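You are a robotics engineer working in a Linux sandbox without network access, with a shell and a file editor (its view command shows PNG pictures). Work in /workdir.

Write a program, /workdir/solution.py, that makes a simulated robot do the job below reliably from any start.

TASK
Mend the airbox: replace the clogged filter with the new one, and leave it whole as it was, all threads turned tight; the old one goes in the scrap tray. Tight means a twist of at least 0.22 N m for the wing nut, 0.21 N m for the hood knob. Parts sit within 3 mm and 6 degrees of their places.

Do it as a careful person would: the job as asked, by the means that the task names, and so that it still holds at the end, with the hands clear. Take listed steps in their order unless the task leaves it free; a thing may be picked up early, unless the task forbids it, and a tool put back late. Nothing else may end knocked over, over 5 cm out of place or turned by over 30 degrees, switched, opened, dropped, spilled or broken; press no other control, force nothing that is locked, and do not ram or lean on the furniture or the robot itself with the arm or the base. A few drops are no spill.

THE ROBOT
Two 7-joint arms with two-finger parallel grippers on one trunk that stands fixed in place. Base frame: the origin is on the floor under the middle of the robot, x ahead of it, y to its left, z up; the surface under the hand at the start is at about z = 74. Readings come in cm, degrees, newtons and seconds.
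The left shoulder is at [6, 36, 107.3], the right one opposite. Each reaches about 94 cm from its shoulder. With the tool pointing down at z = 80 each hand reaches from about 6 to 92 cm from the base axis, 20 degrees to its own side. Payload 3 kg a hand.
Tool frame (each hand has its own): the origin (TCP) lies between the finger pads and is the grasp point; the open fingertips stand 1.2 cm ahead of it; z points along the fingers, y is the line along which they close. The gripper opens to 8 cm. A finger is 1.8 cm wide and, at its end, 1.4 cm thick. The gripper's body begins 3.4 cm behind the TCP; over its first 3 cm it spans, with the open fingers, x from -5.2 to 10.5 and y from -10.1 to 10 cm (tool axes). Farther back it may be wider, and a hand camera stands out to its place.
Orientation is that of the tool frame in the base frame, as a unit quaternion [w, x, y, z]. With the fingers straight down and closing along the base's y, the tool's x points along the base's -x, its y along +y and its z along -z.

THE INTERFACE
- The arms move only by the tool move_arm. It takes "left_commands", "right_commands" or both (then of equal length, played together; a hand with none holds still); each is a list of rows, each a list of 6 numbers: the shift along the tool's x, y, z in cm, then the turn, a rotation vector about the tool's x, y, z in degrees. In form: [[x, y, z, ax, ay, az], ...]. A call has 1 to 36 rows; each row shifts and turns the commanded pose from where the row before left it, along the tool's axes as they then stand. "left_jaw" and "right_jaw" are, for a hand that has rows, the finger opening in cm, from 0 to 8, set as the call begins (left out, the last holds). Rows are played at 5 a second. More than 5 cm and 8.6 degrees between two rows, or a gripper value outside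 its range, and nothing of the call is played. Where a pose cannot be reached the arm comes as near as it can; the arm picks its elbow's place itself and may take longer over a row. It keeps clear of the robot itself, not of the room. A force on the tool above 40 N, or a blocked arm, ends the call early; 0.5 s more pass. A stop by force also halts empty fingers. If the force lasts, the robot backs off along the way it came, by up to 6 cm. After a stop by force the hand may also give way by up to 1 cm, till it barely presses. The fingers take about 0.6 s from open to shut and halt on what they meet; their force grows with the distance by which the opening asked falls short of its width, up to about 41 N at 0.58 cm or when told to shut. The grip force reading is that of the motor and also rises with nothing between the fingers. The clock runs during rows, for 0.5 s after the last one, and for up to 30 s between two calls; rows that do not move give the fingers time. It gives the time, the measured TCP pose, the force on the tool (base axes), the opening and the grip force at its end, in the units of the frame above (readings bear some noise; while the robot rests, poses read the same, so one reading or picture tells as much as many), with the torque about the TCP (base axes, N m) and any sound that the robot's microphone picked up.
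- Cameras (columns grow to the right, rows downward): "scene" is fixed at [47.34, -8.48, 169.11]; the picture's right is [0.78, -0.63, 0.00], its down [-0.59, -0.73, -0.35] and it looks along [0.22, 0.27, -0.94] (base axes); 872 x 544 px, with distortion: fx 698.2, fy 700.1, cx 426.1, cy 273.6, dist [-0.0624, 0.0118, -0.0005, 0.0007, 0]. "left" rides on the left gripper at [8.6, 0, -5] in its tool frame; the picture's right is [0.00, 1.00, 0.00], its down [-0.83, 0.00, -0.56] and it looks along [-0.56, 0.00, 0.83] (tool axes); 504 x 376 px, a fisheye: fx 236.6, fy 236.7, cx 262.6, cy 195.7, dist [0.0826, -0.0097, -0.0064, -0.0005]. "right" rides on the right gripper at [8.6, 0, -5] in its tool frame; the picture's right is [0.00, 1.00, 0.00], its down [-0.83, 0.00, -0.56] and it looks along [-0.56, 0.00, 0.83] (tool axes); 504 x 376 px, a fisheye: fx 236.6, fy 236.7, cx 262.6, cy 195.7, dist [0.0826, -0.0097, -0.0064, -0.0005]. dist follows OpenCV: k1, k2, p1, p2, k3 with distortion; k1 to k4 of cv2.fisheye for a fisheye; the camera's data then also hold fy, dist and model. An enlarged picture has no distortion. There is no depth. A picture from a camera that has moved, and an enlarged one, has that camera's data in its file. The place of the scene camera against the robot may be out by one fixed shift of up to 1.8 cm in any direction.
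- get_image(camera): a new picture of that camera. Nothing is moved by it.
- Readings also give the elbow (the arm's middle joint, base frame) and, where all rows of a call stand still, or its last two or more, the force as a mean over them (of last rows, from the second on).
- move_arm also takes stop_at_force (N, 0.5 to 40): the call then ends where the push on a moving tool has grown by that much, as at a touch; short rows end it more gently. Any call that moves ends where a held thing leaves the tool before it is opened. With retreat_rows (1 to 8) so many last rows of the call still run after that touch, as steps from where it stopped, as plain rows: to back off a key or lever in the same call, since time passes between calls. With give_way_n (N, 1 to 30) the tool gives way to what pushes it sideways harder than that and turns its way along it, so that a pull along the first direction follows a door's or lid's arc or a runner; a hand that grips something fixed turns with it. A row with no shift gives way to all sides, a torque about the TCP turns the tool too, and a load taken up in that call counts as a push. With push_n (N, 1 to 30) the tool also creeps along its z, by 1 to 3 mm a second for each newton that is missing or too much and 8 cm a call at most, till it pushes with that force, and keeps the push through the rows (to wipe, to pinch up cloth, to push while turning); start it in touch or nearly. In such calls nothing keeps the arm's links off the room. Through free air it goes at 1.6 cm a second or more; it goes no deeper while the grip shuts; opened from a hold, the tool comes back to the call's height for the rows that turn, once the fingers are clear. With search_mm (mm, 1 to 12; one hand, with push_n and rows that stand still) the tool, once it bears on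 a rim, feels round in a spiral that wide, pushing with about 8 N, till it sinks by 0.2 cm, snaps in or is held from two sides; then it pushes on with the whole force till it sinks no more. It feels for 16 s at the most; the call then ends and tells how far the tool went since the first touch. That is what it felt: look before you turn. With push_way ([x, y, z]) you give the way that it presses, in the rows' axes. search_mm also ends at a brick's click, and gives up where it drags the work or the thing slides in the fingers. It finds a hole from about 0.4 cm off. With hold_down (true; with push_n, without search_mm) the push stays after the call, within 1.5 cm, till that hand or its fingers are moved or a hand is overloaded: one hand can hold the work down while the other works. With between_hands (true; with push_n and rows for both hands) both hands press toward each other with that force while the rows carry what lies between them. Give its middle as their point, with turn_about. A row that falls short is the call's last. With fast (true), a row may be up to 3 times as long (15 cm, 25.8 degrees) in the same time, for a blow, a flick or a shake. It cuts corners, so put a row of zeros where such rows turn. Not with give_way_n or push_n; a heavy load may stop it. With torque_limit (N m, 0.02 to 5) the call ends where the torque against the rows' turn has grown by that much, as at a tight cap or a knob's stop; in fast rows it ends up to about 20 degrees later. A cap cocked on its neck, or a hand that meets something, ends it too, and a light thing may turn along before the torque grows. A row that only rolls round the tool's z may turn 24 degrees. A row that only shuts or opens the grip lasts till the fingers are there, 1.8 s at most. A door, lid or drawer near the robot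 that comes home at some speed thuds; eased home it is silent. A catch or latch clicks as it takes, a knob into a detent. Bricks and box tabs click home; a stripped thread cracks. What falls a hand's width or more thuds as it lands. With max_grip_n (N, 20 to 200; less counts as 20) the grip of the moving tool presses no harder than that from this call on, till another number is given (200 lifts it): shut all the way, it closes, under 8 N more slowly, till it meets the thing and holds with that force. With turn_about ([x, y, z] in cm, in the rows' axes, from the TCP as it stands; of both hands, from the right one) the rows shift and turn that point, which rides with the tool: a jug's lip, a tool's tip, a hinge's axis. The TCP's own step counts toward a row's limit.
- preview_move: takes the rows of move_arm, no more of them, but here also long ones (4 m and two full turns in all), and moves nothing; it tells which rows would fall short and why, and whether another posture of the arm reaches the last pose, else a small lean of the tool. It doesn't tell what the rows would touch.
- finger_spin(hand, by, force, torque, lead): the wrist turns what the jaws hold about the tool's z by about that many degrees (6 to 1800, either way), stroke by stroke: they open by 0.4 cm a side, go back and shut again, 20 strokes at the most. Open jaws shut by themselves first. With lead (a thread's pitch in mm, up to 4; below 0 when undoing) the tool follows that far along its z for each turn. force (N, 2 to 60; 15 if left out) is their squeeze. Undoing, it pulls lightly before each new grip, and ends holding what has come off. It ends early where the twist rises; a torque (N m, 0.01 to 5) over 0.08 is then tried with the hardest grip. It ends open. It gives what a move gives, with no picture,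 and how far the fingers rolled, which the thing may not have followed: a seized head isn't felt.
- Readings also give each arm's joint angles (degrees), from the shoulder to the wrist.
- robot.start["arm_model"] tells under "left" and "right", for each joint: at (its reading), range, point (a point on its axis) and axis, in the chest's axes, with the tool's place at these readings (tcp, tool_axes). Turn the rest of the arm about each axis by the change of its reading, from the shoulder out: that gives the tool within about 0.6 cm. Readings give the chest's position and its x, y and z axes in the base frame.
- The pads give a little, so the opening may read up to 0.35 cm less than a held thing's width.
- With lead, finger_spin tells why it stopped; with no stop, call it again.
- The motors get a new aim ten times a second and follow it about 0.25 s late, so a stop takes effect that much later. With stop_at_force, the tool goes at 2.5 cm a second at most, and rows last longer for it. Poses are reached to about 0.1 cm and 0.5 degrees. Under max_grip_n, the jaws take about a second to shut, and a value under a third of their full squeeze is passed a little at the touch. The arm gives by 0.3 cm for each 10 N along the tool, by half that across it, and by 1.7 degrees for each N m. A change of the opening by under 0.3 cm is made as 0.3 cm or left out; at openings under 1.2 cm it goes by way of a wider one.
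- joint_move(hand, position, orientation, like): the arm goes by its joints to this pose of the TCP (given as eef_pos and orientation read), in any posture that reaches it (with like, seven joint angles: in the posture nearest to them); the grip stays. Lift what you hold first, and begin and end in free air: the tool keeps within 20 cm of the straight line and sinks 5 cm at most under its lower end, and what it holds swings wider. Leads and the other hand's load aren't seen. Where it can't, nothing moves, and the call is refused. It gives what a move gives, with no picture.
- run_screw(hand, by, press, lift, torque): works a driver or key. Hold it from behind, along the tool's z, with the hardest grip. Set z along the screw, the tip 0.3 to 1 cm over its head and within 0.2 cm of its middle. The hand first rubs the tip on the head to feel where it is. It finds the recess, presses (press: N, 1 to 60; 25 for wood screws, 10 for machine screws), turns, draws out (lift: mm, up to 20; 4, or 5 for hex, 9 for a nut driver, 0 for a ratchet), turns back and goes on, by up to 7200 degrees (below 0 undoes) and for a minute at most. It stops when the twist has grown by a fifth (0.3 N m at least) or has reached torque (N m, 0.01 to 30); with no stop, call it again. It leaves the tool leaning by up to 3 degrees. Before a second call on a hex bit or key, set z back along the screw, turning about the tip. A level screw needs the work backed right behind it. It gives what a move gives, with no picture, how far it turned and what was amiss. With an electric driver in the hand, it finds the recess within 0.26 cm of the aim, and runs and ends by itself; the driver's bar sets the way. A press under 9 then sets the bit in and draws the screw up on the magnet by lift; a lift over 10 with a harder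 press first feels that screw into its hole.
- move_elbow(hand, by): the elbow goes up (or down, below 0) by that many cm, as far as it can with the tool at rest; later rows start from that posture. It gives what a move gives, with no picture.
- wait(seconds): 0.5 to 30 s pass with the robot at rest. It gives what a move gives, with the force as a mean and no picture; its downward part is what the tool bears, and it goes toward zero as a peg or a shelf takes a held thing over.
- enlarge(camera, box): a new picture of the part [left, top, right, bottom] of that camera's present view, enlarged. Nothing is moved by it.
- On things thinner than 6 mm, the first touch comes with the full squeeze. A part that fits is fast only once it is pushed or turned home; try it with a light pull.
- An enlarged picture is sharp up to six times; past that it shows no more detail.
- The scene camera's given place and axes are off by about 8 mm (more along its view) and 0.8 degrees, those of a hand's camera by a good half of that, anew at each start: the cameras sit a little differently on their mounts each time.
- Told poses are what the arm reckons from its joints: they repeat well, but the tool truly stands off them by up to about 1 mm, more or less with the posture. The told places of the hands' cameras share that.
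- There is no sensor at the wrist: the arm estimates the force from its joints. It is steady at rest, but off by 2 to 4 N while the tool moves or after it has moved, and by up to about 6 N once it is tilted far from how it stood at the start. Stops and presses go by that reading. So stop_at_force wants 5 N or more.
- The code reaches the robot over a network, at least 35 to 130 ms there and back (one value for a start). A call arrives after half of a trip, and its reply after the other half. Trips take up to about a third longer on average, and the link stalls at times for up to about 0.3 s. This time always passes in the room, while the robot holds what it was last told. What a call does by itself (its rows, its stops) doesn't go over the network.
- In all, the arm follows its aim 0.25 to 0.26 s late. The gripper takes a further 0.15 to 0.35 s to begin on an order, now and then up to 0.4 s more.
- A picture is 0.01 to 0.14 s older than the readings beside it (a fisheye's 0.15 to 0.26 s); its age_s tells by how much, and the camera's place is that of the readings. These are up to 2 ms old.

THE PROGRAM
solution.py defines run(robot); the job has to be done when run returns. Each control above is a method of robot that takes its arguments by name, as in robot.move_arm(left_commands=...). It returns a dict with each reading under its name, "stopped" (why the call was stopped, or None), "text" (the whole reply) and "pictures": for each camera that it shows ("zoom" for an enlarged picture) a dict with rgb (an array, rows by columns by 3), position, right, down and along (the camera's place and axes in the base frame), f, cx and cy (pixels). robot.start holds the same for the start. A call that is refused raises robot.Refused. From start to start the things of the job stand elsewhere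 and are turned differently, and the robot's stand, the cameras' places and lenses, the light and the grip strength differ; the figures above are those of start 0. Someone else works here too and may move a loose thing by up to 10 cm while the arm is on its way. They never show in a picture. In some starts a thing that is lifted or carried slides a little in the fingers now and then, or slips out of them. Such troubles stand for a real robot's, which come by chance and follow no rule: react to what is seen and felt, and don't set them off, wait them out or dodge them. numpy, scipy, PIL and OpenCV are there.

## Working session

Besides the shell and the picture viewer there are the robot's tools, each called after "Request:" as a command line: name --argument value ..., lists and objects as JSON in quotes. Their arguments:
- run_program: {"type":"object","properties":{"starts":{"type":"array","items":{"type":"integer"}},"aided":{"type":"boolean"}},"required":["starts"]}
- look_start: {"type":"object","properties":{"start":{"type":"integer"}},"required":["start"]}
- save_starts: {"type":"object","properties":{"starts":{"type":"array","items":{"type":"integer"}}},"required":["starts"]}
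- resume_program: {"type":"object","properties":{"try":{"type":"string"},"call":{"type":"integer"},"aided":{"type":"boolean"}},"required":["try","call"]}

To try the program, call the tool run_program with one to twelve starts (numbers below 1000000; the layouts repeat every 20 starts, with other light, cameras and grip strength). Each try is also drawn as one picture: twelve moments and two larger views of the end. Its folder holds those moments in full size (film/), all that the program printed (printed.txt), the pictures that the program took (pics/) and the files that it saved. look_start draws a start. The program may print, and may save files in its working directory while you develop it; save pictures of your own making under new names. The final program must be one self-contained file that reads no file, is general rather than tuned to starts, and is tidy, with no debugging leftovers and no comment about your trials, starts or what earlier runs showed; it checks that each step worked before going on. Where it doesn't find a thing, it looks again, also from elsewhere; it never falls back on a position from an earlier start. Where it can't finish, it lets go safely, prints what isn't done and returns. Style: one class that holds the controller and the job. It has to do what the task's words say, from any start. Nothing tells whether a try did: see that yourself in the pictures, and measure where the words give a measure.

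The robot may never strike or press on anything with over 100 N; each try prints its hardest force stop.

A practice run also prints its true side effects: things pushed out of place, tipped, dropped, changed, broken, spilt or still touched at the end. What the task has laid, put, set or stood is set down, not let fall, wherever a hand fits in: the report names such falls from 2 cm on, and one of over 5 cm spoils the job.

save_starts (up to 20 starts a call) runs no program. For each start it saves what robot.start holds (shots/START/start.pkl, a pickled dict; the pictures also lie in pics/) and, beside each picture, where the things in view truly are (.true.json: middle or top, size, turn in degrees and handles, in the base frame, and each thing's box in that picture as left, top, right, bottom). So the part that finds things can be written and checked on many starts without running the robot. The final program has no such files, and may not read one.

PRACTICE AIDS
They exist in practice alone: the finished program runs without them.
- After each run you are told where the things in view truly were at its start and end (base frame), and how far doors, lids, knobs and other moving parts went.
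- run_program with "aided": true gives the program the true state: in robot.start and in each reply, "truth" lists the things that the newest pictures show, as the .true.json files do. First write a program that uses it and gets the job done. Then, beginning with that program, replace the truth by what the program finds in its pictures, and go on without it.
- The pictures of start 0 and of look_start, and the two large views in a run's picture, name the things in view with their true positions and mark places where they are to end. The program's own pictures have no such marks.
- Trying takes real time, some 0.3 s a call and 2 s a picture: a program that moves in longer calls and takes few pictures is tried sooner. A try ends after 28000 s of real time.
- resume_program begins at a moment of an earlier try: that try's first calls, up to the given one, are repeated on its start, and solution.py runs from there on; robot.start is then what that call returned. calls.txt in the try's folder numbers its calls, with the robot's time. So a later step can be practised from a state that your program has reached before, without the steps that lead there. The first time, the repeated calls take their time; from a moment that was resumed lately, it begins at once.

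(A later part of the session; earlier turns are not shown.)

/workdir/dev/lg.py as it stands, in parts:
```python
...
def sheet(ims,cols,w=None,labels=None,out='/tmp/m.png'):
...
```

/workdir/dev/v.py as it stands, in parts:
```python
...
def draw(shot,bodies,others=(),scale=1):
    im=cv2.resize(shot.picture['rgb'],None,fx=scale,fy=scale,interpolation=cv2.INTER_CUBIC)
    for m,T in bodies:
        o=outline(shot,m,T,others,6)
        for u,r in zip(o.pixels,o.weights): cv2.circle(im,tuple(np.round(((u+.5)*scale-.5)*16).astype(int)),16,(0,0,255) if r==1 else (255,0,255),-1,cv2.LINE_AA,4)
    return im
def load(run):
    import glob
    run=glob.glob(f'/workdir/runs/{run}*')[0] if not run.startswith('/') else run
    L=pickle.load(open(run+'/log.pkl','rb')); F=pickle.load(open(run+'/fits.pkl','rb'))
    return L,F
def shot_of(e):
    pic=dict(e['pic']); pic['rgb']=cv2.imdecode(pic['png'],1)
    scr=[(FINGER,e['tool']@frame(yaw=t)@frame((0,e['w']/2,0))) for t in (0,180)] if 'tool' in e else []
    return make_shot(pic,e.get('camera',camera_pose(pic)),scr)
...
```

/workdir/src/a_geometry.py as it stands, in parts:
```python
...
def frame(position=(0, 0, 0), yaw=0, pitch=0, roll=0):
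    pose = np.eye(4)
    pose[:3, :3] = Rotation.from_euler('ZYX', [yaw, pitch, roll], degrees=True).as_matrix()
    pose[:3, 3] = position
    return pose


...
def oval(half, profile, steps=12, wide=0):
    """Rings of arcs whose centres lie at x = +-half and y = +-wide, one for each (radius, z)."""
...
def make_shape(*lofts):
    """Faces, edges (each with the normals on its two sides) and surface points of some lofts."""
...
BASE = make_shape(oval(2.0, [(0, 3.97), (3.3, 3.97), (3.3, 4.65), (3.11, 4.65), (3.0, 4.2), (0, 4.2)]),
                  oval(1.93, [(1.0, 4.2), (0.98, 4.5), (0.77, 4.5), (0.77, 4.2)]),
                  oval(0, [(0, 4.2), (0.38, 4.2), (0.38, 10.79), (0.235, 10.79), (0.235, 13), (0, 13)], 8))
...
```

View /workdir/runs/030_start21/film.png

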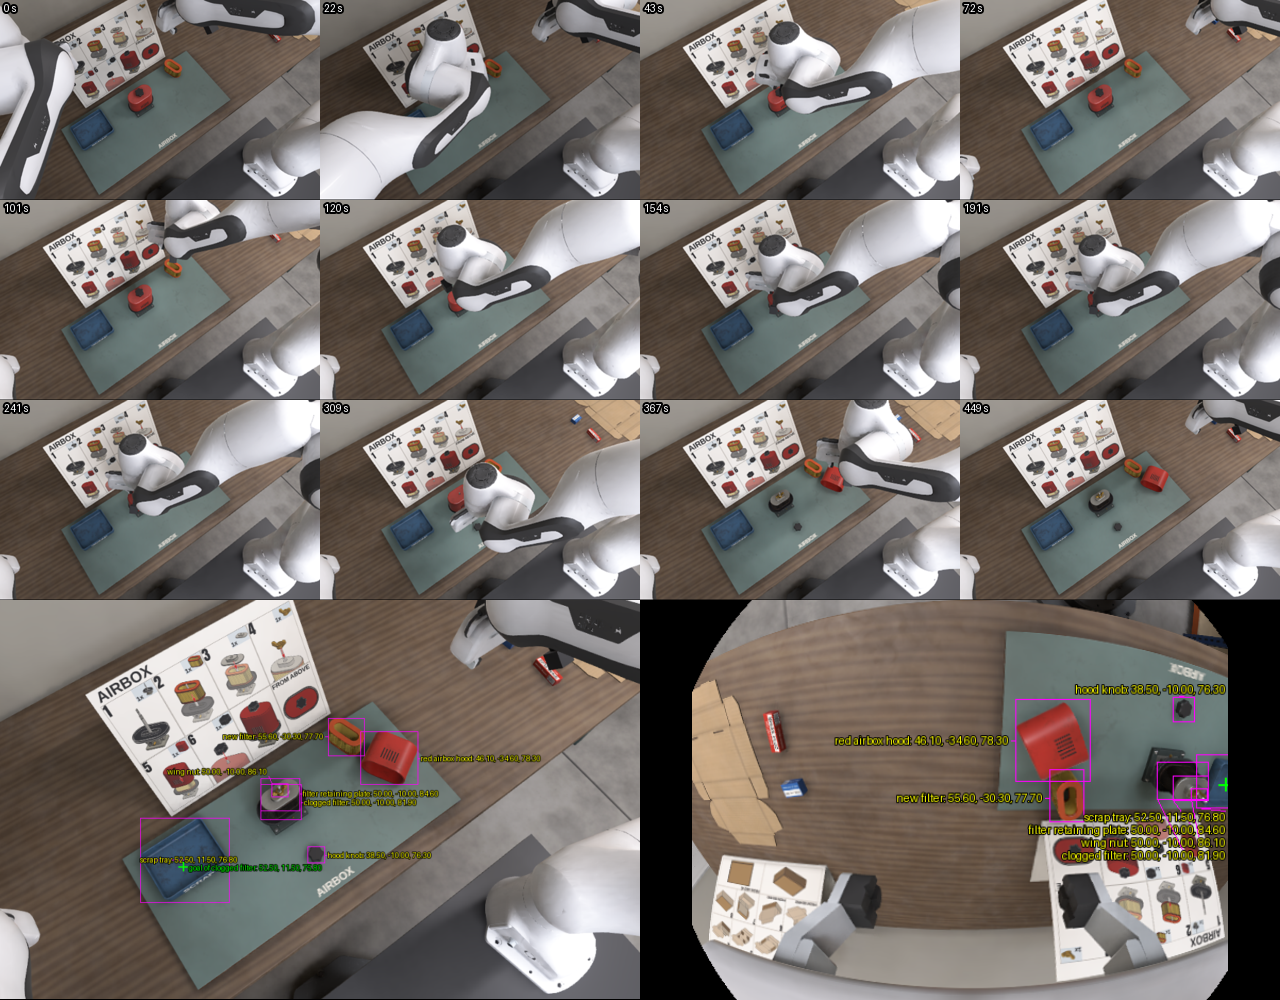

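View /workdir/runs/030_start33/film.png

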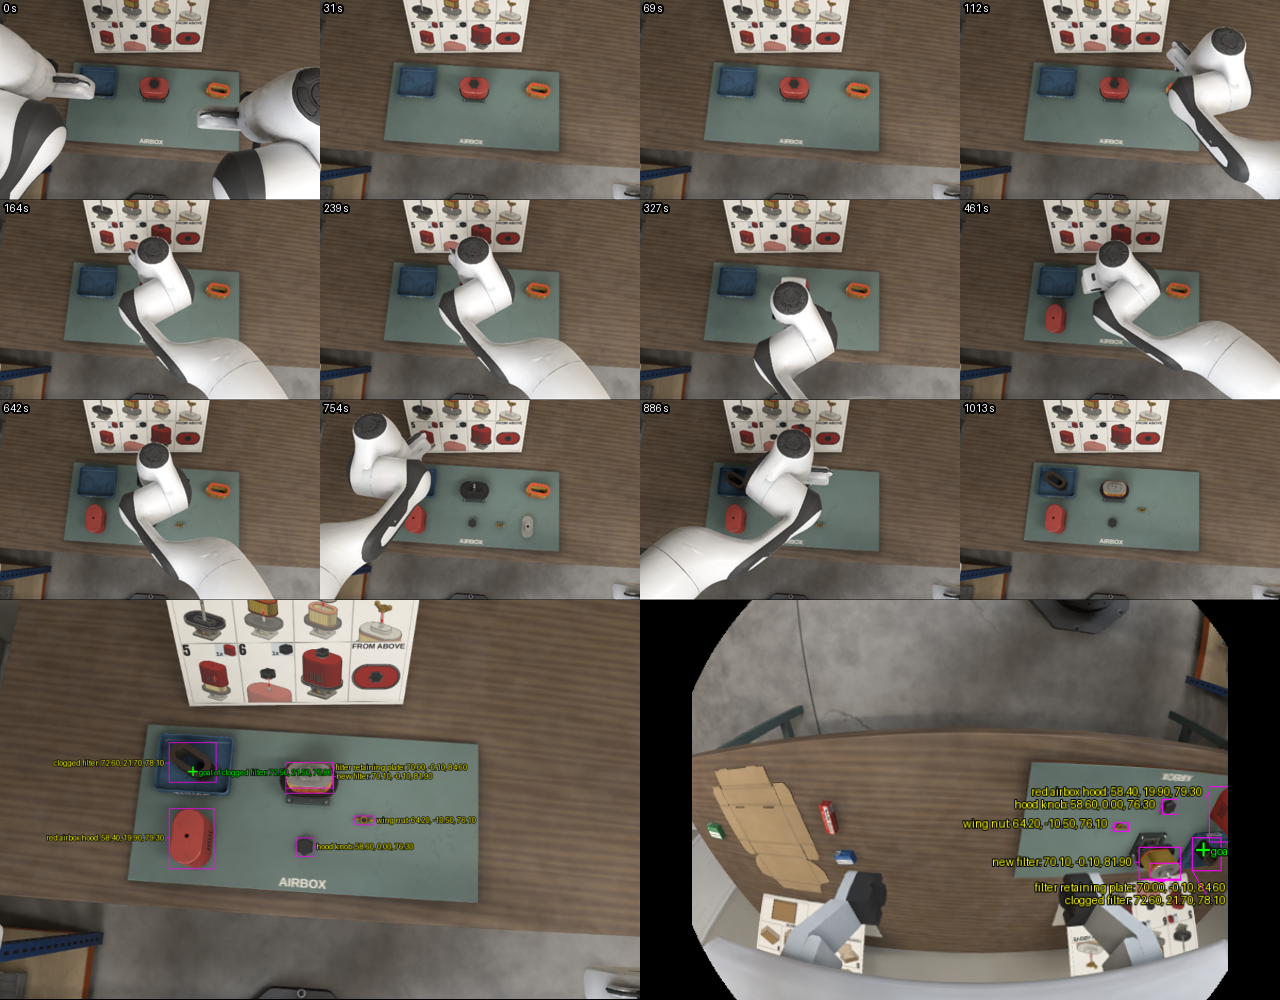

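```bash
cd /workdir; grep -B6 -A12 "thud" runs/030_start22/dev.txt | cut -c1-170; for r in runs/030_*; do echo $r; grep -E "lower|!!|END" $r/dev.txt | cut -c1-100 | awk '{printf "%s;", $0} END {print ""}' | sed 's/   lower //g; s/xy \[[^]]*\]//g' | cut -c1-600; grep -c ELBOW $r/moves.txt; done; grep -h "slipped\|left the tool" runs/0[12]*/printed.txt | cut -c1-200 | head -20
```

```text
runs/030_start21
hood knob short 0.01 ;[169 346s 295r]   !! the hood slipped out of the fingers;[193 382s 323r]   !! no hand can take the hood as it lies;[199 390s 331r]   !! no hand can take the hood as it lies;[205 398s 337r]   !! no hand can take the hood as it lies;[211 406s 343r]   !! no hand can take the hood as it lies;[217 414s 349r]   !! no hand can take the hood as it lies;[223 422s 355r]   !! no hand can take the hood as it lies;[229 430s 361r]   !! no hand can take the hood as it lies;[235 437s 367r]   !! no hand can take the hood as it lies;[241 445s 373r]   !! no hand can take the hood as it lies
6
runs/030_start22
hood knob short 0.03 ;hood short 0.05 ;wing nut short 0.01 ;retaining plate short 0.07 ;old filter short -0.05 ;new filter short 0.00 ;retaining plate short 0.04 ;wing nut short -0.06 ;[567 1179s 898r]   !! the hood slipped out of the fingers;hood short 0.01 ;hood knob short 0.26 ;[719 1505s 1163r] END;
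27
runs/030_start25
hood knob short 0.02 ;hood short -0.03 ;wing nut short 0.01 ;retaining plate short 0.04 ;old filter short -0.03 ;new filter short -0.11 ;retaining plate short -0.00 ;wing nut short -0.06 ;hood short -0.06 ;hood knob short -0.06 ;[696 1406s 1105r] END;
17
runs/030_start27
hood knob short 0.02 ;hood short 0.01 ;wing nut short 0.05 ;retaining plate short 0.04 ;old filter short 0.08 ;new filter short 0.02 ;retaining plate short -0.04 ;wing nut short 0.00 ;hood short 0.03 ;hood knob short -0.10 ;[696 1397s 1088r] END;
15
runs/030_start28
hood knob short -0.00 ;hood short 0.05 ;wing nut short -0.01 ;retaining plate short 0.02 ;old filter short -0.06 ;new filter short 0.01 ;retaining plate short -0.01 ;wing nut short -0.15 ;hood short -0.04 ;hood knob short -0.04 ;[698 1435s 1133r] END;
22
runs/030_start29
hood knob short 0.04 ;hood short 0.04 ;wing nut short -0.01 ;retaining plate short -0.04 ;old filter short -0.01 ;new filter short 0.04 ;retaining plate short -0.04 ;wing nut short -0.11 ;hood short 0.00 ;hood knob short 0.27 ;[690 1442s 1113r] END;
14
runs/030_start32
hood knob short 0.07 ;hood short 0.02 ;wing nut short -0.01 ;retaining plate short -0.06 ;old filter short -0.09 ;new filter short -0.04 ;retaining plate short -0.02 ;wing nut short -0.13 ;hood short -0.04 ;hood knob short 0.21 ;[696 1449s 1140r] END;
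20
runs/030_start33
hood knob short 0.01 ;hood short 0.05 ;wing nut short -0.05 ;retaining plate short -0.03 ;old filter short -0.02 ;new filter short -0.05 ;retaining plate short 0.30 ;[465 926s 738r]   !! the wing nut is no longer where it was;[483 949s 755r]   !! no hand can take the wing nut as it lies;[489 957s 760r]   !! no hand can take the wing nut as it lies;[495 964s 765r]   !! no hand can take the wing nut as it lies;[501 972s 771r]   !! no hand can take the wing nut as it lies;[507 979s 776r]   !! no hand can take the wing nut as it lies;[513 987s 782r]   !! no hand can take the wing nut as it lies;[5
19
roll -180 [59.99, -10.03, 86.66] yaw 112.68 z [-0.004  0.005] F [-0.4, 0.1, 0.1] T [0.15, -0.15, -0.05] w 1.38 g 36.7 j7 -113.6 stopped in row 4 (right hand): the held thing left the tool; the comma 
go [51.3  3.4 96. ] [51.3, 3.32, 96.06] yaw 91.94 z [0.001 0.007] F [-1.3, 0.6, 0.4] T [0.02, -0.01, -0.03] w 3.54 g 0.0 j7 -41.6 stopped in row 4 (right hand): the held thing left the tool; the comma
carry new filter (array([-0.34,  0.08,  1.61]), 0) (array([ 8.03, -0.16, 10.29]), 0) stopped in row 7 (right hand): the held thing left the tool; the commanded pose is now the measured one
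```

```bash
cd /workdir; for r in runs/030_*; do echo $r; grep -E "hold " $r/dev.txt | cut -c1-140; grep -E "^ +twist -7|twist -[0-9]* Tz" $r/dev.txt | grep -B1 -A0 "twist -7 " | cut -c1-40 | tr '\n' ';' | sed 's/  */ /g'; echo; done | head -120
```

```text
runs/030_start21
      fit#31 check_hold KNOB [26] m 0.80 [ 38.47 -10.07  79.42] yaw -120.0 tilt 0.2
   hold hood knob change [ 0.01  0.05  0.02 -0.05  0.55  0.35] err [0.05 0.03 0.1 ] yaw 7 tilt 0/0

runs/030_start22
      fit#31 check_hold KNOB [26] m 0.72 [58.67 -4.76 79.43] yaw -121.3 tilt 0.7
   hold hood knob change [-0.06  0.05 -0.02 -0.36  0.38  1.  ] err [-0.03  0.14  0.05] yaw 10 tilt 1/0
      fit#38 check_hold HOOD [32] m 0.78 [58.59 15.15 79.47] yaw -0.3 tilt 0.2
   hold hood change [-0.04  0.03  0.   -0.01  0.37  0.31] err [0.09 0.05 0.03] yaw -0 tilt 0/0
      fit#49 check_hold NUT [41] m 0.83 [ 58.61 -12.3   79.34] yaw -179.5 tilt 0.6
   hold wing nut change [-0.04  0.06  0.07 -0.21  0.12 -0.26] err [0.01 0.08 0.11] yaw -0 tilt 1/1
      fit#56 check_hold PLATE [47] m 0.75 [ 70.   -17.38  79.45] yaw 59.8 tilt 0.3
   hold retaining plate change [ 0.    0.01 -0.05 -0.06 -0.02  0.1 ] err [0.   0.03 0.08] yaw -0 tilt 0/0
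      fit#65 check_hold FILTER [55] m 0.76 [72.48 16.67 79.79] yaw 60.5 tilt 0.7
   hold old filter change [-0.02 -0.05  0.03  0.25  0.2  -0.61] err [-0.01  0.06  0.  ] yaw 1 tilt 1/0
      fit#74 check_hold FILTER [65] m 0.91 [69.94 -4.85 89.62] yaw -89.4 tilt 0.4
   hold new filter change [-0.05 -0.    0.02  0.2   0.09 -0.15] err [0.03 0.05 0.02] yaw 1 tilt 0/0
      fit#81 check_hold PLATE [71] m 0.77 [70.11 -4.91 89.71] yaw 90.1 tilt 0.3
   hold retaining plate change [-0.01 -0.01 -0.03  0.11 -0.01 -0.1 ] err [-0.02  0.13  0.13] yaw 0 tilt 0/0
      fit#88 check_hold NUT [77] m 0.81 [70.02 -4.86 89.64] yaw -180.0 tilt 0.8
   hold wing nut change [-0.03  0.02 -0.02 -0.02  0.73 -0.08] err [0.02 0.02 0.09] yaw 0 tilt 1/1
      fit#107 check_hold HOOD [94] m 0.83 [70.09 -4.82 89.66] yaw -90.3 tilt 0.2
   hold hood change [-0.11  0.02  0.02  0.07  0.31  0.17] err [-0.    0.1   0.09] yaw -0 tilt 0/0
      fit#114 check_hold KNOB [100] m 0.76 [70.   -4.93 89.69] yaw -60.1 tilt 0.2
   hold hood knob change [0.05 0.08 0.02 0.04 0.37 0.33] err [-0.02  0.09  0.04] yaw 7 tilt 0/0
 twist -26 Tz 0.14 F [1.3, -2.1, 2.; twist -7 Tz 0.47 F [-3.2, -3.0, 2.; twist -7 Tz 0.63 F [-0.4, -2.2, 1.;--; twist -56 Tz 0.0 F [2.1, -1.9, 2.7; twist -7 Tz 0.46 F [0.7, -0.5, -0.; twist -7 Tz 0.41 F [3.7, -2.4, -0.; twist -7 Tz 0.56 F [0.6, -1.2, 1.0;
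runs/030_start25
      fit#32 check_hold KNOB [26] m 0.79 [ 48.21 -10.18  79.47] yaw 0.8 tilt 0.4
   hold hood knob change [ 0.14 -0.05 -0.01  0.39 -0.03 -1.03] err [ 0.03 -0.07  0.09] yaw 7 tilt 0/0
      fit#39 check_hold HOOD [32] m 0.70 [ 48.59 -32.57  79.39] yaw 0.6 tilt 0.5
   hold hood change [-0.04 -0.04  0.06  0.    0.51 -0.46] err [-0.08  0.02  0.05] yaw 1 tilt 1/0
      fit#50 check_hold NUT [41] m 0.81 [48.35 -0.11 79.38] yaw -178.9 tilt 1.0
   hold wing nut change [-0.03  0.01  0.06  0.81  0.27 -0.77] err [-0.05 -0.    0.05] yaw -3 tilt 1/0
      fit#57 check_hold PLATE [47] m 0.57 [48.2   9.9  79.49] yaw -179.6 tilt 0.8
   hold retaining plate change [ 0.02 -0.04 -0.04  0.54 -0.41 -0.36] err [0.   0.01 0.  ] yaw 0 tilt 1/0
      fit#66 check_hold FILTER [55] m 0.73 [62.48 11.36 79.88] yaw -29.6 tilt 0.3
   hold old filter change [-0.07 -0.07 -0.01 -0.67 -0.17 -0.28] err [ 0.06 -0.05 -0.02] yaw 0 tilt 0/0
      fit#75 check_hold FILTER [65] m 0.84 [ 59.85 -10.03  89.61] yaw 90.0 tilt 0.4
   hold new filter change [-0.    0.05  0.14  0.05 -0.03  0.39] err [-0.06  0.07 -0.04] yaw 0 tilt 0/0
      fit#83 check_hold PLATE [73] m 0.65 [ 59.98 -10.19  89.55] yaw 90.9 tilt 0.6
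   hold retaining plate change [-0.13 -0.05  0.04  0.6  -0.36 -0.16] err [-0.01 -0.09  0.04] yaw -0 tilt 1/0
      fit#90 check_hold NUT [79] m 0.81 [59.94 -9.96 89.76] yaw -178.9 tilt 1.0
   hold wing nut change [-0.04 -0.03 -0.04  0.79  0.01 -0.3 ] err [-0.06  0.03  0.11] yaw 1 tilt 1/2
      fit#103 check_hold HOOD [89] m 0.73 [59.94 -9.99 89.62] yaw 90.2 tilt 0.7
   hold hood change [-0.1   0.03  0.06 -0.07  0.44  0.11] err [-0.08  0.05 -0.03] yaw 0 tilt 1/0
      fit#110 check_hold KNOB [95] m 0.85 [ 59.92 -10.01  89.67] yaw 0.2 tilt 0.3
   hold hood knob change [ 0.05 -0.02  0.03 -0.02  0.43  0.04] err [-0.13  0.01 -0.02] yaw 8 tilt 0/0
 twist -9 Tz 0.05 F [1.2, 0.1, 0.9]; twist -7 Tz 0.38 F [0.0, -0.9, 0.9; twist -7 Tz 0.47 F [-0.2, -1.0, -0; twist -7 Tz 0.53 F [0.2, -0.3, -0.; twist -7 Tz 0.48 F [-0.8, -0.4, 1.; twist -7 Tz 0.61 F [-0.9, -1.2, 0.;--; twist -48 Tz -0.16 F [-0.5, -1.0, ; twist -7 Tz 0.41 F [0.6, -0.5, 0.1; twist -7 Tz 0.31 F [-0.5, 0.3, 1.2; twist -7 Tz 0.08 F [-1.4, -1.3, 2.; twist -7 Tz 0.24 F [0.0, -0.4, 0.0; twist -7 Tz -0.06 F [-0.1, -0.6, 0; twist -7 Tz 0.53 F [-0.8, -1.4, 0.; twist -7 Tz 0.6 F [0.1, -0.4, -0.5;
runs/030_start27
      fit#31 check_hold KNOB [26] m 0.77 [38.51 -5.07 79.46] yaw -119.4 tilt 0.9
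   hold hood knob change [ 0.04 -0.06  0.    0.15  0.57 -0.31] err [ 0.02 -0.08  0.04] yaw 7 tilt 1/1
      fit#38 check_hold HOOD [32] m 0.81 [ 38.53 -25.    79.37] yaw 0.7 tilt 0.4
   hold hood change [-0.08 -0.05  0.05  0.03  0.26 -0.54] err [ 0.04 -0.03 -0.  ] yaw -0 tilt 0/0
      fit#49 check_hold NUT [41] m 0.88 [38.71  5.08 79.43] yaw 179.8 tilt 0.3
   hold wing nut change [ 0.01 -0.02  0.04  0.12  0.28 -0.07] err [ 0.21 -0.01  0.09] yaw -0 tilt 0/0
      fit#56 check_hold PLATE [47] m 0.65 [38.71 15.05 79.39] yaw 179.8 tilt 0.4
   hold retaining plate change [ 0.01 -0.   -0.04  0.14 -0.13  0.09] err [ 0.2  -0.05 -0.  ] yaw -0 tilt 0/0
      fit#65 check_hold FILTER [55] m 0.84 [52.77 16.56 79.94] yaw -179.5 tilt 0.2
   hold old filter change [-0.09 -0.04 -0.02 -0.14  0.37 -0.28] err [ 0.17 -0.08  0.06] yaw -1 tilt 0/0
      fit#74 check_hold FILTER [65] m 0.92 [49.99 -5.04 89.66] yaw -90.0 tilt 0.3
   hold new filter change [-0.   -0.05 -0.01 -0.13 -0.02 -0.38] err [ 0.07 -0.04  0.05] yaw -0 tilt 0/0
      fit#82 check_hold PLATE [73] m 0.66 [50.34 -5.01 89.45] yaw -90.8 tilt 0.6
   hold retaining plate change [-0.01  0.06  0.08 -0.59 -0.34  0.34] err [ 0.23 -0.11 -0.05] yaw -1 tilt 1/0
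      fit#90 check_hold NUT [81] m 0.87 [50.3  -4.95 89.63] yaw -179.9 tilt 0.5
   hold wing nut change [-0.08 -0.   -0.09  0.48  0.22 -0.23] err [0.2  0.04 0.09] yaw 0 tilt 0/1
      fit#103 check_hold HOOD [91] m 0.83 [50.19 -5.13 89.63] yaw 89.4 tilt 0.3
   hold hood change [ 0.08 -0.02 -0.01  0.18  0.22 -0.25] err [ 0.06 -0.03 -0.02] yaw -1 tilt 0/0
      fit#110 check_hold KNOB [97] m 0.81 [50.01 -5.15 89.65] yaw -119.7 tilt 0.4
   hold hood knob change [ 0.06 -0.07  0.07  0.13  0.36 -0.66] err [ 0.01 -0.07 -0.05] yaw 7 tilt 0/0
 twist -14 Tz 0.14 F [-0.3, -0.3, 2; twist -7 Tz 0.47 F [-1.7, 0.6, 3.1; twist -7 Tz 0.57 F [-2.5, -0.8, 4.;--; twist -78 Tz -0.34 F [-0.6, -1.3, ; twist -7 Tz 0.48 F [-2.8, -0.9, 1.; twist -7 Tz 0.51 F [0.1, 1.5, 1.4]; twist -7 Tz 0.69 F [-0.1, -0.6, 1.;
runs/030_start28
      fit#32 check_hold KNOB [26] m 0.87 [58.44 -9.84 79.24] yaw 120.1 tilt 0.7
   hold hood knob change [ 0.02  0.01  0.29  0.    0.71 -0.01] err [0.06 0.05 0.01] yaw 8 tilt 1/0
      fit#39 check_hold HOOD [32] m 0.71 [58.53 10.03 79.35] yaw -0.1 tilt 0.4
   hold hood change [-0.02  0.01 -0.01 -0.15  0.37 -0.12] err [0.05 0.04 0.03] yaw -0 tilt 0/0
      fit#50 check_hold NUT [41] m 0.89 [ 58.61 -17.46  79.41] yaw -0.1 tilt 0.1
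   hold wing nut change [-0.04  0.02  0.06 -0.09  0.24 -0.1 ] err [0.02 0.05 0.06] yaw -0 tilt 0/0
      fit#57 check_hold PLATE [47] m 0.71 [ 58.79 -35.01  79.44] yaw -149.7 tilt 0.3
   hold retaining plate change [-0.04 -0.02 -0.04  0.17  0.01 -0.35] err [ 0.1  -0.01  0.05] yaw -1 tilt 0/0
      fit#66 check_hold FILTER [55] m 0.76 [72.58 11.69 79.91] yaw -119.8 tilt 0.1
   hold old filter change [-0.04  0.01  0.06  0.07  0.1   0.13] err [-0.03 -0.01  0.  ] yaw 0 tilt 0/0
      fit#75 check_hold FILTER [65] m 0.77 [70.11 -9.85 89.7 ] yaw 90.4 tilt 0.3
   hold new filter change [-0.03 -0.05  0.02  0.   -0.26 -0.49] err [0.11 0.04 0.09] yaw 0 tilt 0/0
      fit#82 check_hold PLATE [71] m 0.65 [70.18 -9.95 89.28] yaw 90.4 tilt 1.1
   hold retaining plate change [ 0.   -0.06  0.4   0.69 -0.62 -0.4 ] err [0.07 0.03 0.08] yaw 0 tilt 1/1
      fit#89 check_hold NUT [77] m 0.80 [ 70.08 -10.    89.82] yaw -0.5 tilt 1.4
   hold wing nut change [-0.04  0.02 -0.03 -1.01 -0.34  0.49] err [0.03 0.01 0.03] yaw -0 tilt 1/2
      fit#102 check_hold HOOD [87] m 0.76 [70.23 -9.97 89.57] yaw 90.7 tilt 0.4
   hold hood change [-0.02 -0.03  0.05  0.09  0.32 -0.46] err [0.03 0.04 0.  ] yaw -0 tilt 0/0
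      fit#109 check_hold KNOB [93] m 0.82 [70.01 -9.93 89.6 ] yaw 120.2 tilt 0.5
   hold hood knob change [ 0.    0.04  0.02 -0.13  0.46  0.16] err [ 0.08  0.07 -0.02] yaw 7 tilt 0/0
 twist -19 Tz 0.22 F [-0.4, 1.9, -1; twist -7 Tz 0.7 F [1.3, -1.5, 0.0];--; twist -58 Tz 0.14 F [0.1, -0.7, 0.; twist -7 Tz 0.52 F [0.8, -0.1, -0.; twist -7 Tz 0.84 F [0.6, -0.7, -0.;
runs/030_start29
      fit#31 check_hold KNOB [26] m 0.84 [38.43 -5.15 79.52] yaw 0.3 tilt 0.7
   hold hood knob change [ 0.01 -0.04 -0.    0.    0.31 -0.13] err [-0.06 -0.12  0.04] yaw 7 tilt 1/0
      fit#38 check_hold HOOD [32] m 0.80 [38.66 14.98 79.45] yaw -179.8 tilt 0.3
   hold hood change [-0.11 -0.04  0.01 -0.08  0.1  -0.47] err [ 0.06 -0.14  0.1 ] yaw 0 tilt 0/1
      fit#49 check_hold NUT [41] m 0.84 [ 38.52 -12.59  79.47] yaw 59.8 tilt 0.4
   hold wing nut change [ 0.03 -0.04  0.05  0.11  0.18  0.16] err [0.04 0.01 0.13] yaw -0 tilt 0/0
      fit#56 check_hold PLATE [47] m 0.60 [ 38.52 -30.09  79.12] yaw 30.1 tilt 1.0
   hold retaining plate change [ 0.05 -0.01  0.5   0.06  1.09  0.02] err [-0.08 -0.09  0.12] yaw 0 tilt 1/1
      fit#65 check_hold FILTER [55] m 0.82 [52.51 16.16 80.  ] yaw 59.7 tilt 0.2
   hold old filter change [-0.17  0.03  0.04  0.   -0.17  0.28] err [ 0.03 -0.23 -0.01] yaw -0 tilt 0/0
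      fit#74 check_hold FILTER [65] m 0.79 [49.94 -5.01 89.75] yaw 90.0 tilt 0.8
   hold new filter change [ 0.02  0.    0.01 -0.21 -0.26  0.14] err [ 0.04 -0.04  0.06] yaw -1 tilt 1/0
      fit#81 check_hold PLATE [71] m 0.75 [49.98 -5.13 89.69] yaw -90.5 tilt 0.4
   hold retaining plate change [ 0.01  0.01  0.04 -0.15 -0.28  0.18] err [-0.01 -0.04  0.07] yaw 0 tilt 0/0
      fit#88 check_hold NUT [77] m 0.73 [49.98 -5.05 89.77] yaw 0.1 tilt 1.5
   hold wing nut change [-0.03 -0.06 -0.02  1.05  0.03 -0.15] err [-0.04 -0.06  0.1 ] yaw 0 tilt 2/2
      fit#102 check_hold HOOD [89] m 0.84 [49.91 -5.27 89.63] yaw 90.4 tilt 0.4
   hold hood change [-0.06 -0.01 -0.    0.07  0.24 -0.14] err [-0.07 -0.19  0.08] yaw 0 tilt 0/0
      fit#109 check_hold KNOB [95] m 0.85 [50.03 -5.16 89.63] yaw -0.1 tilt 0.4
   hold hood knob change [ 0.04 -0.04 -0.05 -0.06  0.14  0.18] err [-0.09 -0.06  0.07] yaw 8 tilt 0/0
 twist -19 Tz -0.05 F [-0.5, 2.1, 0; twist -7 Tz 0.24 F [0.2, 4.0, -0.6; twist -7 Tz 0.41 F [-0.3, 1.3, 1.1; twist -7 Tz 0.4 F [0.4, 0.8, 0.4] ; twist -7 Tz 0.55 F [1.9, 2.2, 0.2];--; twist -56 Tz -0.2 F [1.3, 1.8, 0.4; twist -7 Tz 0.48 F [2.3, 3.2, 0.5]; twist -7 Tz 0.68 F [1.0, 2.9, 1.8];
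runs/030_start32
      fit#32 check_hold KNOB [26] m 0.81 [58.42  4.98 79.28] yaw -119.4 tilt 0.3
   hold hood knob change [ 0.04 -0.06 -0.01  0.26  0.06 -0.74] err [-0.08 -0.03  0.02] yaw 8 tilt 0/0
      fit#39 check_hold HOOD [32] m 0.69 [58.44 25.11 79.34] yaw -179.7 tilt 0.1
   hold hood change [ 0.05 -0.05 -0.02  0.12  0.09 -0.51] err [-0.04 -0.01  0.01] yaw 1 tilt 0/0
      fit#50 check_hold NUT [41] m 0.80 [58.4  -2.52 79.3 ] yaw -1.2 tilt 0.8
```

```bash
cd /workdir; grep -B6 -A14 "slipped" runs/030_start22/dev.txt | cut -c1-170; grep -E "^56[0-9] " runs/030_start22/moves.txt | cut -c1-150;  grep -E "^16[0-9] " runs/030_start21/moves.txt | cut -c1-150; grep -h -B2 -A3 "left the tool" runs/0[12]*/printed.txt | cut -c1-220 | tail -22; cat runs/030_start21/pics/*.json | head -c 600; ls runs/030_start21/pics | head
```

```text
      fit#99 recognise HOOD [84, 85] m 0.92 [58.49 15.13 75.45] yaw 0.8 tilt 0.0
   found hood [-11.56  20.04   0.  ] err [-0.01  0.13  0.1 ] yaw -0 tilt 0/0
      fit#100 pick HOOD [86] m 0.88 [58.53 15.06 75.48] yaw 0.6 tilt 0.1
   grip right hood [58.49 15.13 81.25  0.83 -0.   -0.  ] e [0.04 0.03 0.05] w [5.77] h 0.00
      stop: stopped in row 5 (right hand): the held thing left the tool; the commanded pose is now the
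   release hood [58.46 15.08 89.05  0.8  -0.23  0.23] [-11.7   19.98   7.76] F [1.0, -1.4, -0.4]
[567 1179s 898r]   !! the hood slipped out of the fingers
[567 1179s 898r] STEP 12 fit the hood
      fit#101 recognise HOOD [87, 88] m 0.26 [58.82 15.17 82.69] yaw 0.2 tilt 8.0
      fit#102 recognise HOOD [90] m 0.93 [58.44 15.5  75.47] yaw -178.7 tilt 0.1
      fit#103 recognise HOOD [90] m 0.93 [58.44 15.49 75.45] yaw -178.8 tilt 0.0
      fit#104 recognise HOOD [91, 92] m 0.91 [58.44 15.49 75.48] yaw -179.0 tilt 0.1
      fit#105 recognise HOOD [91, 92] m 0.90 [58.44 15.49 75.45] yaw -179.0 tilt 0.0
   found hood [-11.6  20.4   0. ] err [0.04 0.09 0.1 ] yaw -0 tilt 0/0
      fit#106 pick HOOD [93] m 0.88 [58.47 15.44 75.48] yaw -179.2 tilt 0.1
   grip right hood [58.44 15.49 81.25  0.99 -0.   -0.  ] e [-0.    0.04  0.05] w [5.77] h 0.00
      fit#107 check_hold HOOD [94] m 0.83 [70.09 -4.82 89.66] yaw -90.3 tilt 0.2
   hold hood change [-0.11  0.02  0.02  0.07  0.31  0.17] err [-0.    0.1   0.09] yaw -0 tilt 0/0
      stop: stopped in row 14 (right hand): the force on the tool changed by as much as was asked; the
   lower hood short 0.01 xy [-0.02  0.01]
   release hood [70.07 -4.97 85.43 90.4  -0.08  0.08] [-0.03 -0.01  4.21] F [-1.5, -0.7, 1.7]
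560 right travel False d [ 0.   0.  -4.5  0.   0.   0. ] e [0.   0.11 0.02] [0.11 0.23 0.02]  [0.2, -0.4, 1.3] [ 35  48  13  79 -11  55  49] [ 29. -18
563 right settle False d [0. 0. 0. 0. 0. 0.] e [ 0.05 -0.01  0.01] [-0.23 -0.23  0.14]  [0.0, -1.3, 0.4] [ 35  47  12  80 -11  54  49] [ 28. -18. 123.
564 right approach False d [ 0.   0.  -5.1  0.   0.   0. ] e [0.04 0.03 0.05] [-0.12 -0.23  0.03]  [-0.1, -2.1, 0.5] [ 36  52  12  79 -12  50  50] [ 2
567 right lift False d [ 0.    0.   14.24  0.    0.    0.  ] e [ 0.01 -0.01 -0.03] [ 0.  0. -0.]  [1.0, -1.3, -0.8] [ 35  45  12  80 -11  56  49] [ 28
568 right rise False d [0.   0.   4.49 0.   0.   0.  ] e [ 0.03 -0.01 -0.02] [ 0.  0. -0.]  [1.0, 0.5, -1.3] [ 35  41  13  79 -10  61  48] [ 27. -19. 
569 right park False d [-16.46 -59.53  14.46  -0.8    0.23  -0.23] e [ 0.01 -0.05  0.06] [-0.   -0.12 -0.11]  [0.5, -0.7, -0.2] [  0 -33 -12 149  -7  
162 right travel False d [ 0.02  0.02 -1.5  91.2   0.    0.  ] e [0.   0.04 0.  ] [-0.16  0.16 -0.25]  [1.6, -0.1, 0.6] [  5   9  26 134  -6  38 -56] 
165 right approach False d [ 0.    0.   -5.97  0.    0.    0.  ] e [ 0.02  0.06 -0.03] [-0.24  0.24 -0.09]  [2.0, -1.7, -1.5] [  3  17  26 135 -15  31
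167 right lift True d [0.   0.   9.96 0.   0.   0.  ] e [-0.02  0.03 -0.03] [0.   0.   0.07]  [0.6, -0.4, -2.7] [  0   4  31 134  -3  43 -59] [ 15. -3
169 right travel False d [-11.34 -25.07   0.   -91.11  -0.    -0.  ] e [0.01 0.   0.02] [ 0.02 -0.11  0.24]  [1.5, 1.4, -1.0] [-10 -25  22 162  13  42
roll 180 [60.0, -9.87, 86.55] yaw 180.80 z [0.006 0.004] F [1.1, 0.9, 1.2] T [-0.13, -0.01, -0.03] w 4.97 g 0.0 j7 -175.3  
jaw 0 [60.0, -9.91, 86.51] yaw 180.23 z [-0.002  0.002] F [0.0, 0.0, 0.4] T [0.06, -0.06, -0.02] w 3.61 g 36.9 j7 -174.8  
roll -180 [59.99, -10.03, 86.66] yaw 112.68 z [-0.004  0.005] F [-0.4, 0.1, 0.1] T [0.15, -0.15, -0.05] w 1.38 g 36.7 j7 -113.6 stopped in row 4 (right hand): the held thing left the tool; the comma 
jaw 5 [59.99, -10.02, 86.65] yaw 112.68 z [-0.004  0.005] F [-1.1, 0.4, -0.5] T [0.16, -0.17, 0.0] w 4.97 g 0.1 j7 -113.6  
    wing nut [60.0, -10.0, 86.2] 100.0 tilt 0 [85.5, 87.0]
roll 180 [59.82, -9.89, 86.83] yaw 228.16 z [ 0.004 -0.018] F [0.4, 1.3, -0.9] T [-0.18, -0.13, 0.03] w 4.97 g 0.0 j7 -208.4  
--
go [51.3  3.4 81.6] [51.34, 3.45, 81.52] yaw 91.94 z [ 0.    -0.003] F [0.3, 0.7, 1.9] T [-0.08, 0.03, 0.09] w 7.98 g 0.0 j7 -33.3  
jaw 0 [51.33, 3.45, 81.54] yaw 91.94 z [ 0.001 -0.004] F [0.8, -0.2, 2.6] T [0.01, 0.08, 0.05] w 5.77 g 37.1 j7 -33.3  
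go [51.3  3.4 96. ] [51.3, 3.32, 96.06] yaw 91.94 z [0.001 0.007] F [-1.3, 0.6, 0.4] T [0.02, -0.01, -0.03] w 3.54 g 0.0 j7 -41.6 stopped in row 4 (right hand): the held thing left the tool; the comma 
go [ 60 -10  96] [60.0, -10.0, 96.03] yaw 90.16 z [-0.003 -0.   ] F [-0.2, 0.4, 1.5] T [-0.04, -0.14, 0.0] w 0.0 g 25.2 j7 -56.4  
go [ 60.  -10.   95.5] [60.01, -10.0, 95.47] yaw 90.16 z [0.004 0.001] F [-2.4, -1.1, 1.6] T [0.2, -0.31, 0.04] w 0.0 g 25.1 j7 -56.0  
    red airbox hood [47.3, 4.2, 79.3] -68.0 tilt 0 [75.4, 83.3]
--
  settle [[0.01, -0.12, -0.04], [0.03, 0.05, 0.08], [-0.06, -0.01, 0.05], [0.0, 0.05, 0.07]]
pick new filter [ 0.01  0.04 -0.07] 4.35 42.2
carry new filter (array([-0.34,  0.08,  1.61]), 0) (array([ 8.03, -0.16, 10.29]), 0) stopped in row 7 (right hand): the held thing left the tool; the commanded pose is now the measured one
Traceback (most recent call last):
{"position": [44.42, 13.74, 119.61], "right": [0.0002, 1.0, 0.0004], "down": [0.8282, -0.0004, 0.5604], "along": [0.5604, 0.0001, -0.8282], "f": 236.6, "cx": 262.6, "cy": 195.7, "fy": 236.7, "dist": [0.0826, -0.0097, -0.0064, -0.0005], "model": "fisheye", "age_s": 0.193}{"position": [43.4, -29.83, 115.3], "right": [0.0002, 1.0, 0.0007], "down": [0.8282, -0.0004, 0.5605], "along": [0.5605, 0.0005, -0.8282], "f": 236.6, "cx": 262.6, "cy": 195.7, "fy": 236.7, "dist": [0.0826, -0.0097, -0.0064, -0.0005], "model": "fisheye", "age_s": 0.198}{"position": [17.73, 6.22, 165.03], "right": [-0.592, -0.80000_left.json
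000_left.png
000_right.json
000_right.png
000_scene.json
000_scene.png
002_scene.json
002_scene.png
006_zoom.json
006_zoom.png
```

```bash
cd /workdir; python3 - <<'E'
import pickle
d=pickle.load(open('shots/3/start.pkl','rb'))
m=d['arm_model']['right']
for k,v in m.items(): print(k,v)
E
grep -n "locate_base" runs/030_start25/dev.txt | sed -n 6,9p; grep -h -A6 -i "preview" runs/0*/printed.txt | head -30
```

```text
at [17.95, 6.01, 5.0, 107.17, -0.56, 66.87, 23.13]
range [[-164.0, 164.0], [-99.0, 99.0], [-164.0, 164.0], [6.0, 174.0], [-164.0, 164.0], [-33.0, 179.0], [-209.0, 119.0]]
point [[6.0, -36.0, 0.0], [6.0, -36.0, 0.0], [9.15, -34.98, 31.43], [16.7, -31.78, 30.57], [52.18, -16.71, 23.05], [52.18, -16.71, 23.05], [60.27, -13.25, 12.34]]
axis [[0.0, 0.0, 1.0], [-0.3081, 0.9514, 0.0], [0.0997, 0.0323, 0.9945], [-0.3893, 0.9211, 0.0091], [0.8454, 0.3613, -0.3934], [-0.3929, 0.9196, 0.0001], [-0.0006, -0.0002, -1.0]]
slides [False, False, False, False, False, False, False]
tcp [60.26, -13.25, 2.34]
tool_axes [[-1.0, -0.0002, 0.0006], [-0.0002, 1.0, -0.0002], [-0.0006, -0.0002, -1.0]]
157:      fit#55 locate_base BASE [44, 45] m 0.72 [59.94 -9.99 75.45] yaw 90.4 tilt 0.0
177:      fit#64 locate_base BASE [52, 53] m 0.71 [ 59.93 -10.01  75.45] yaw 90.4 tilt 0.0
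198:      fit#73 locate_base BASE [62, 63] m 0.73 [ 59.94 -10.02  75.45] yaw 90.4 tilt 0.0
210:      fit#78 locate_base BASE [66, 67] m 0.69 [ 59.9  -10.01  75.45] yaw 90.4 tilt 0.0
```

```bash
cd /workdir; cat > /tmp/t.py <<'E'
exec(open('/workdir/dev/v.py').read())
L,F=load('030_start25')
print([(i,e['tag']) for i,e in enumerate(L)][50:70])
FOOT=make_shape(oval(3.5,[(0,0),(0.5,0),(0.5,1.0),(0,1.0)],2,3.5))
ims=[]
for i in [62,63,22,23]:
    e=L[i]; sh=shot_of(e); b=e['truth']['airbox base']
    T=frame([*b['centre'][:2],75.4],b['yaw'])
    ims.append(draw(sh,[(BASE,T),(FOOT,T)]))
lg.sheet(ims,2,640,['a','b','c','d'])
E
python3 /tmp/t.py
```

```text
[(50, 'look<views'), (51, 'look<views'), (52, 'look<views'), (53, 'look<views'), (54, 'look<pick'), (55, 'look<check_hold'), (56, 'look<views'), (57, 'look<views'), (58, 'look<views'), (59, 'look<views'), (60, 'look<views'), (61, 'look<views'), (62, 'look<views'), (63, 'look<views'), (64, 'look<pick'), (65, 'look<check_hold'), (66, 'look<views'), (67, 'look<views'), (68, 'look<views'), (69, 'look<views')]
```

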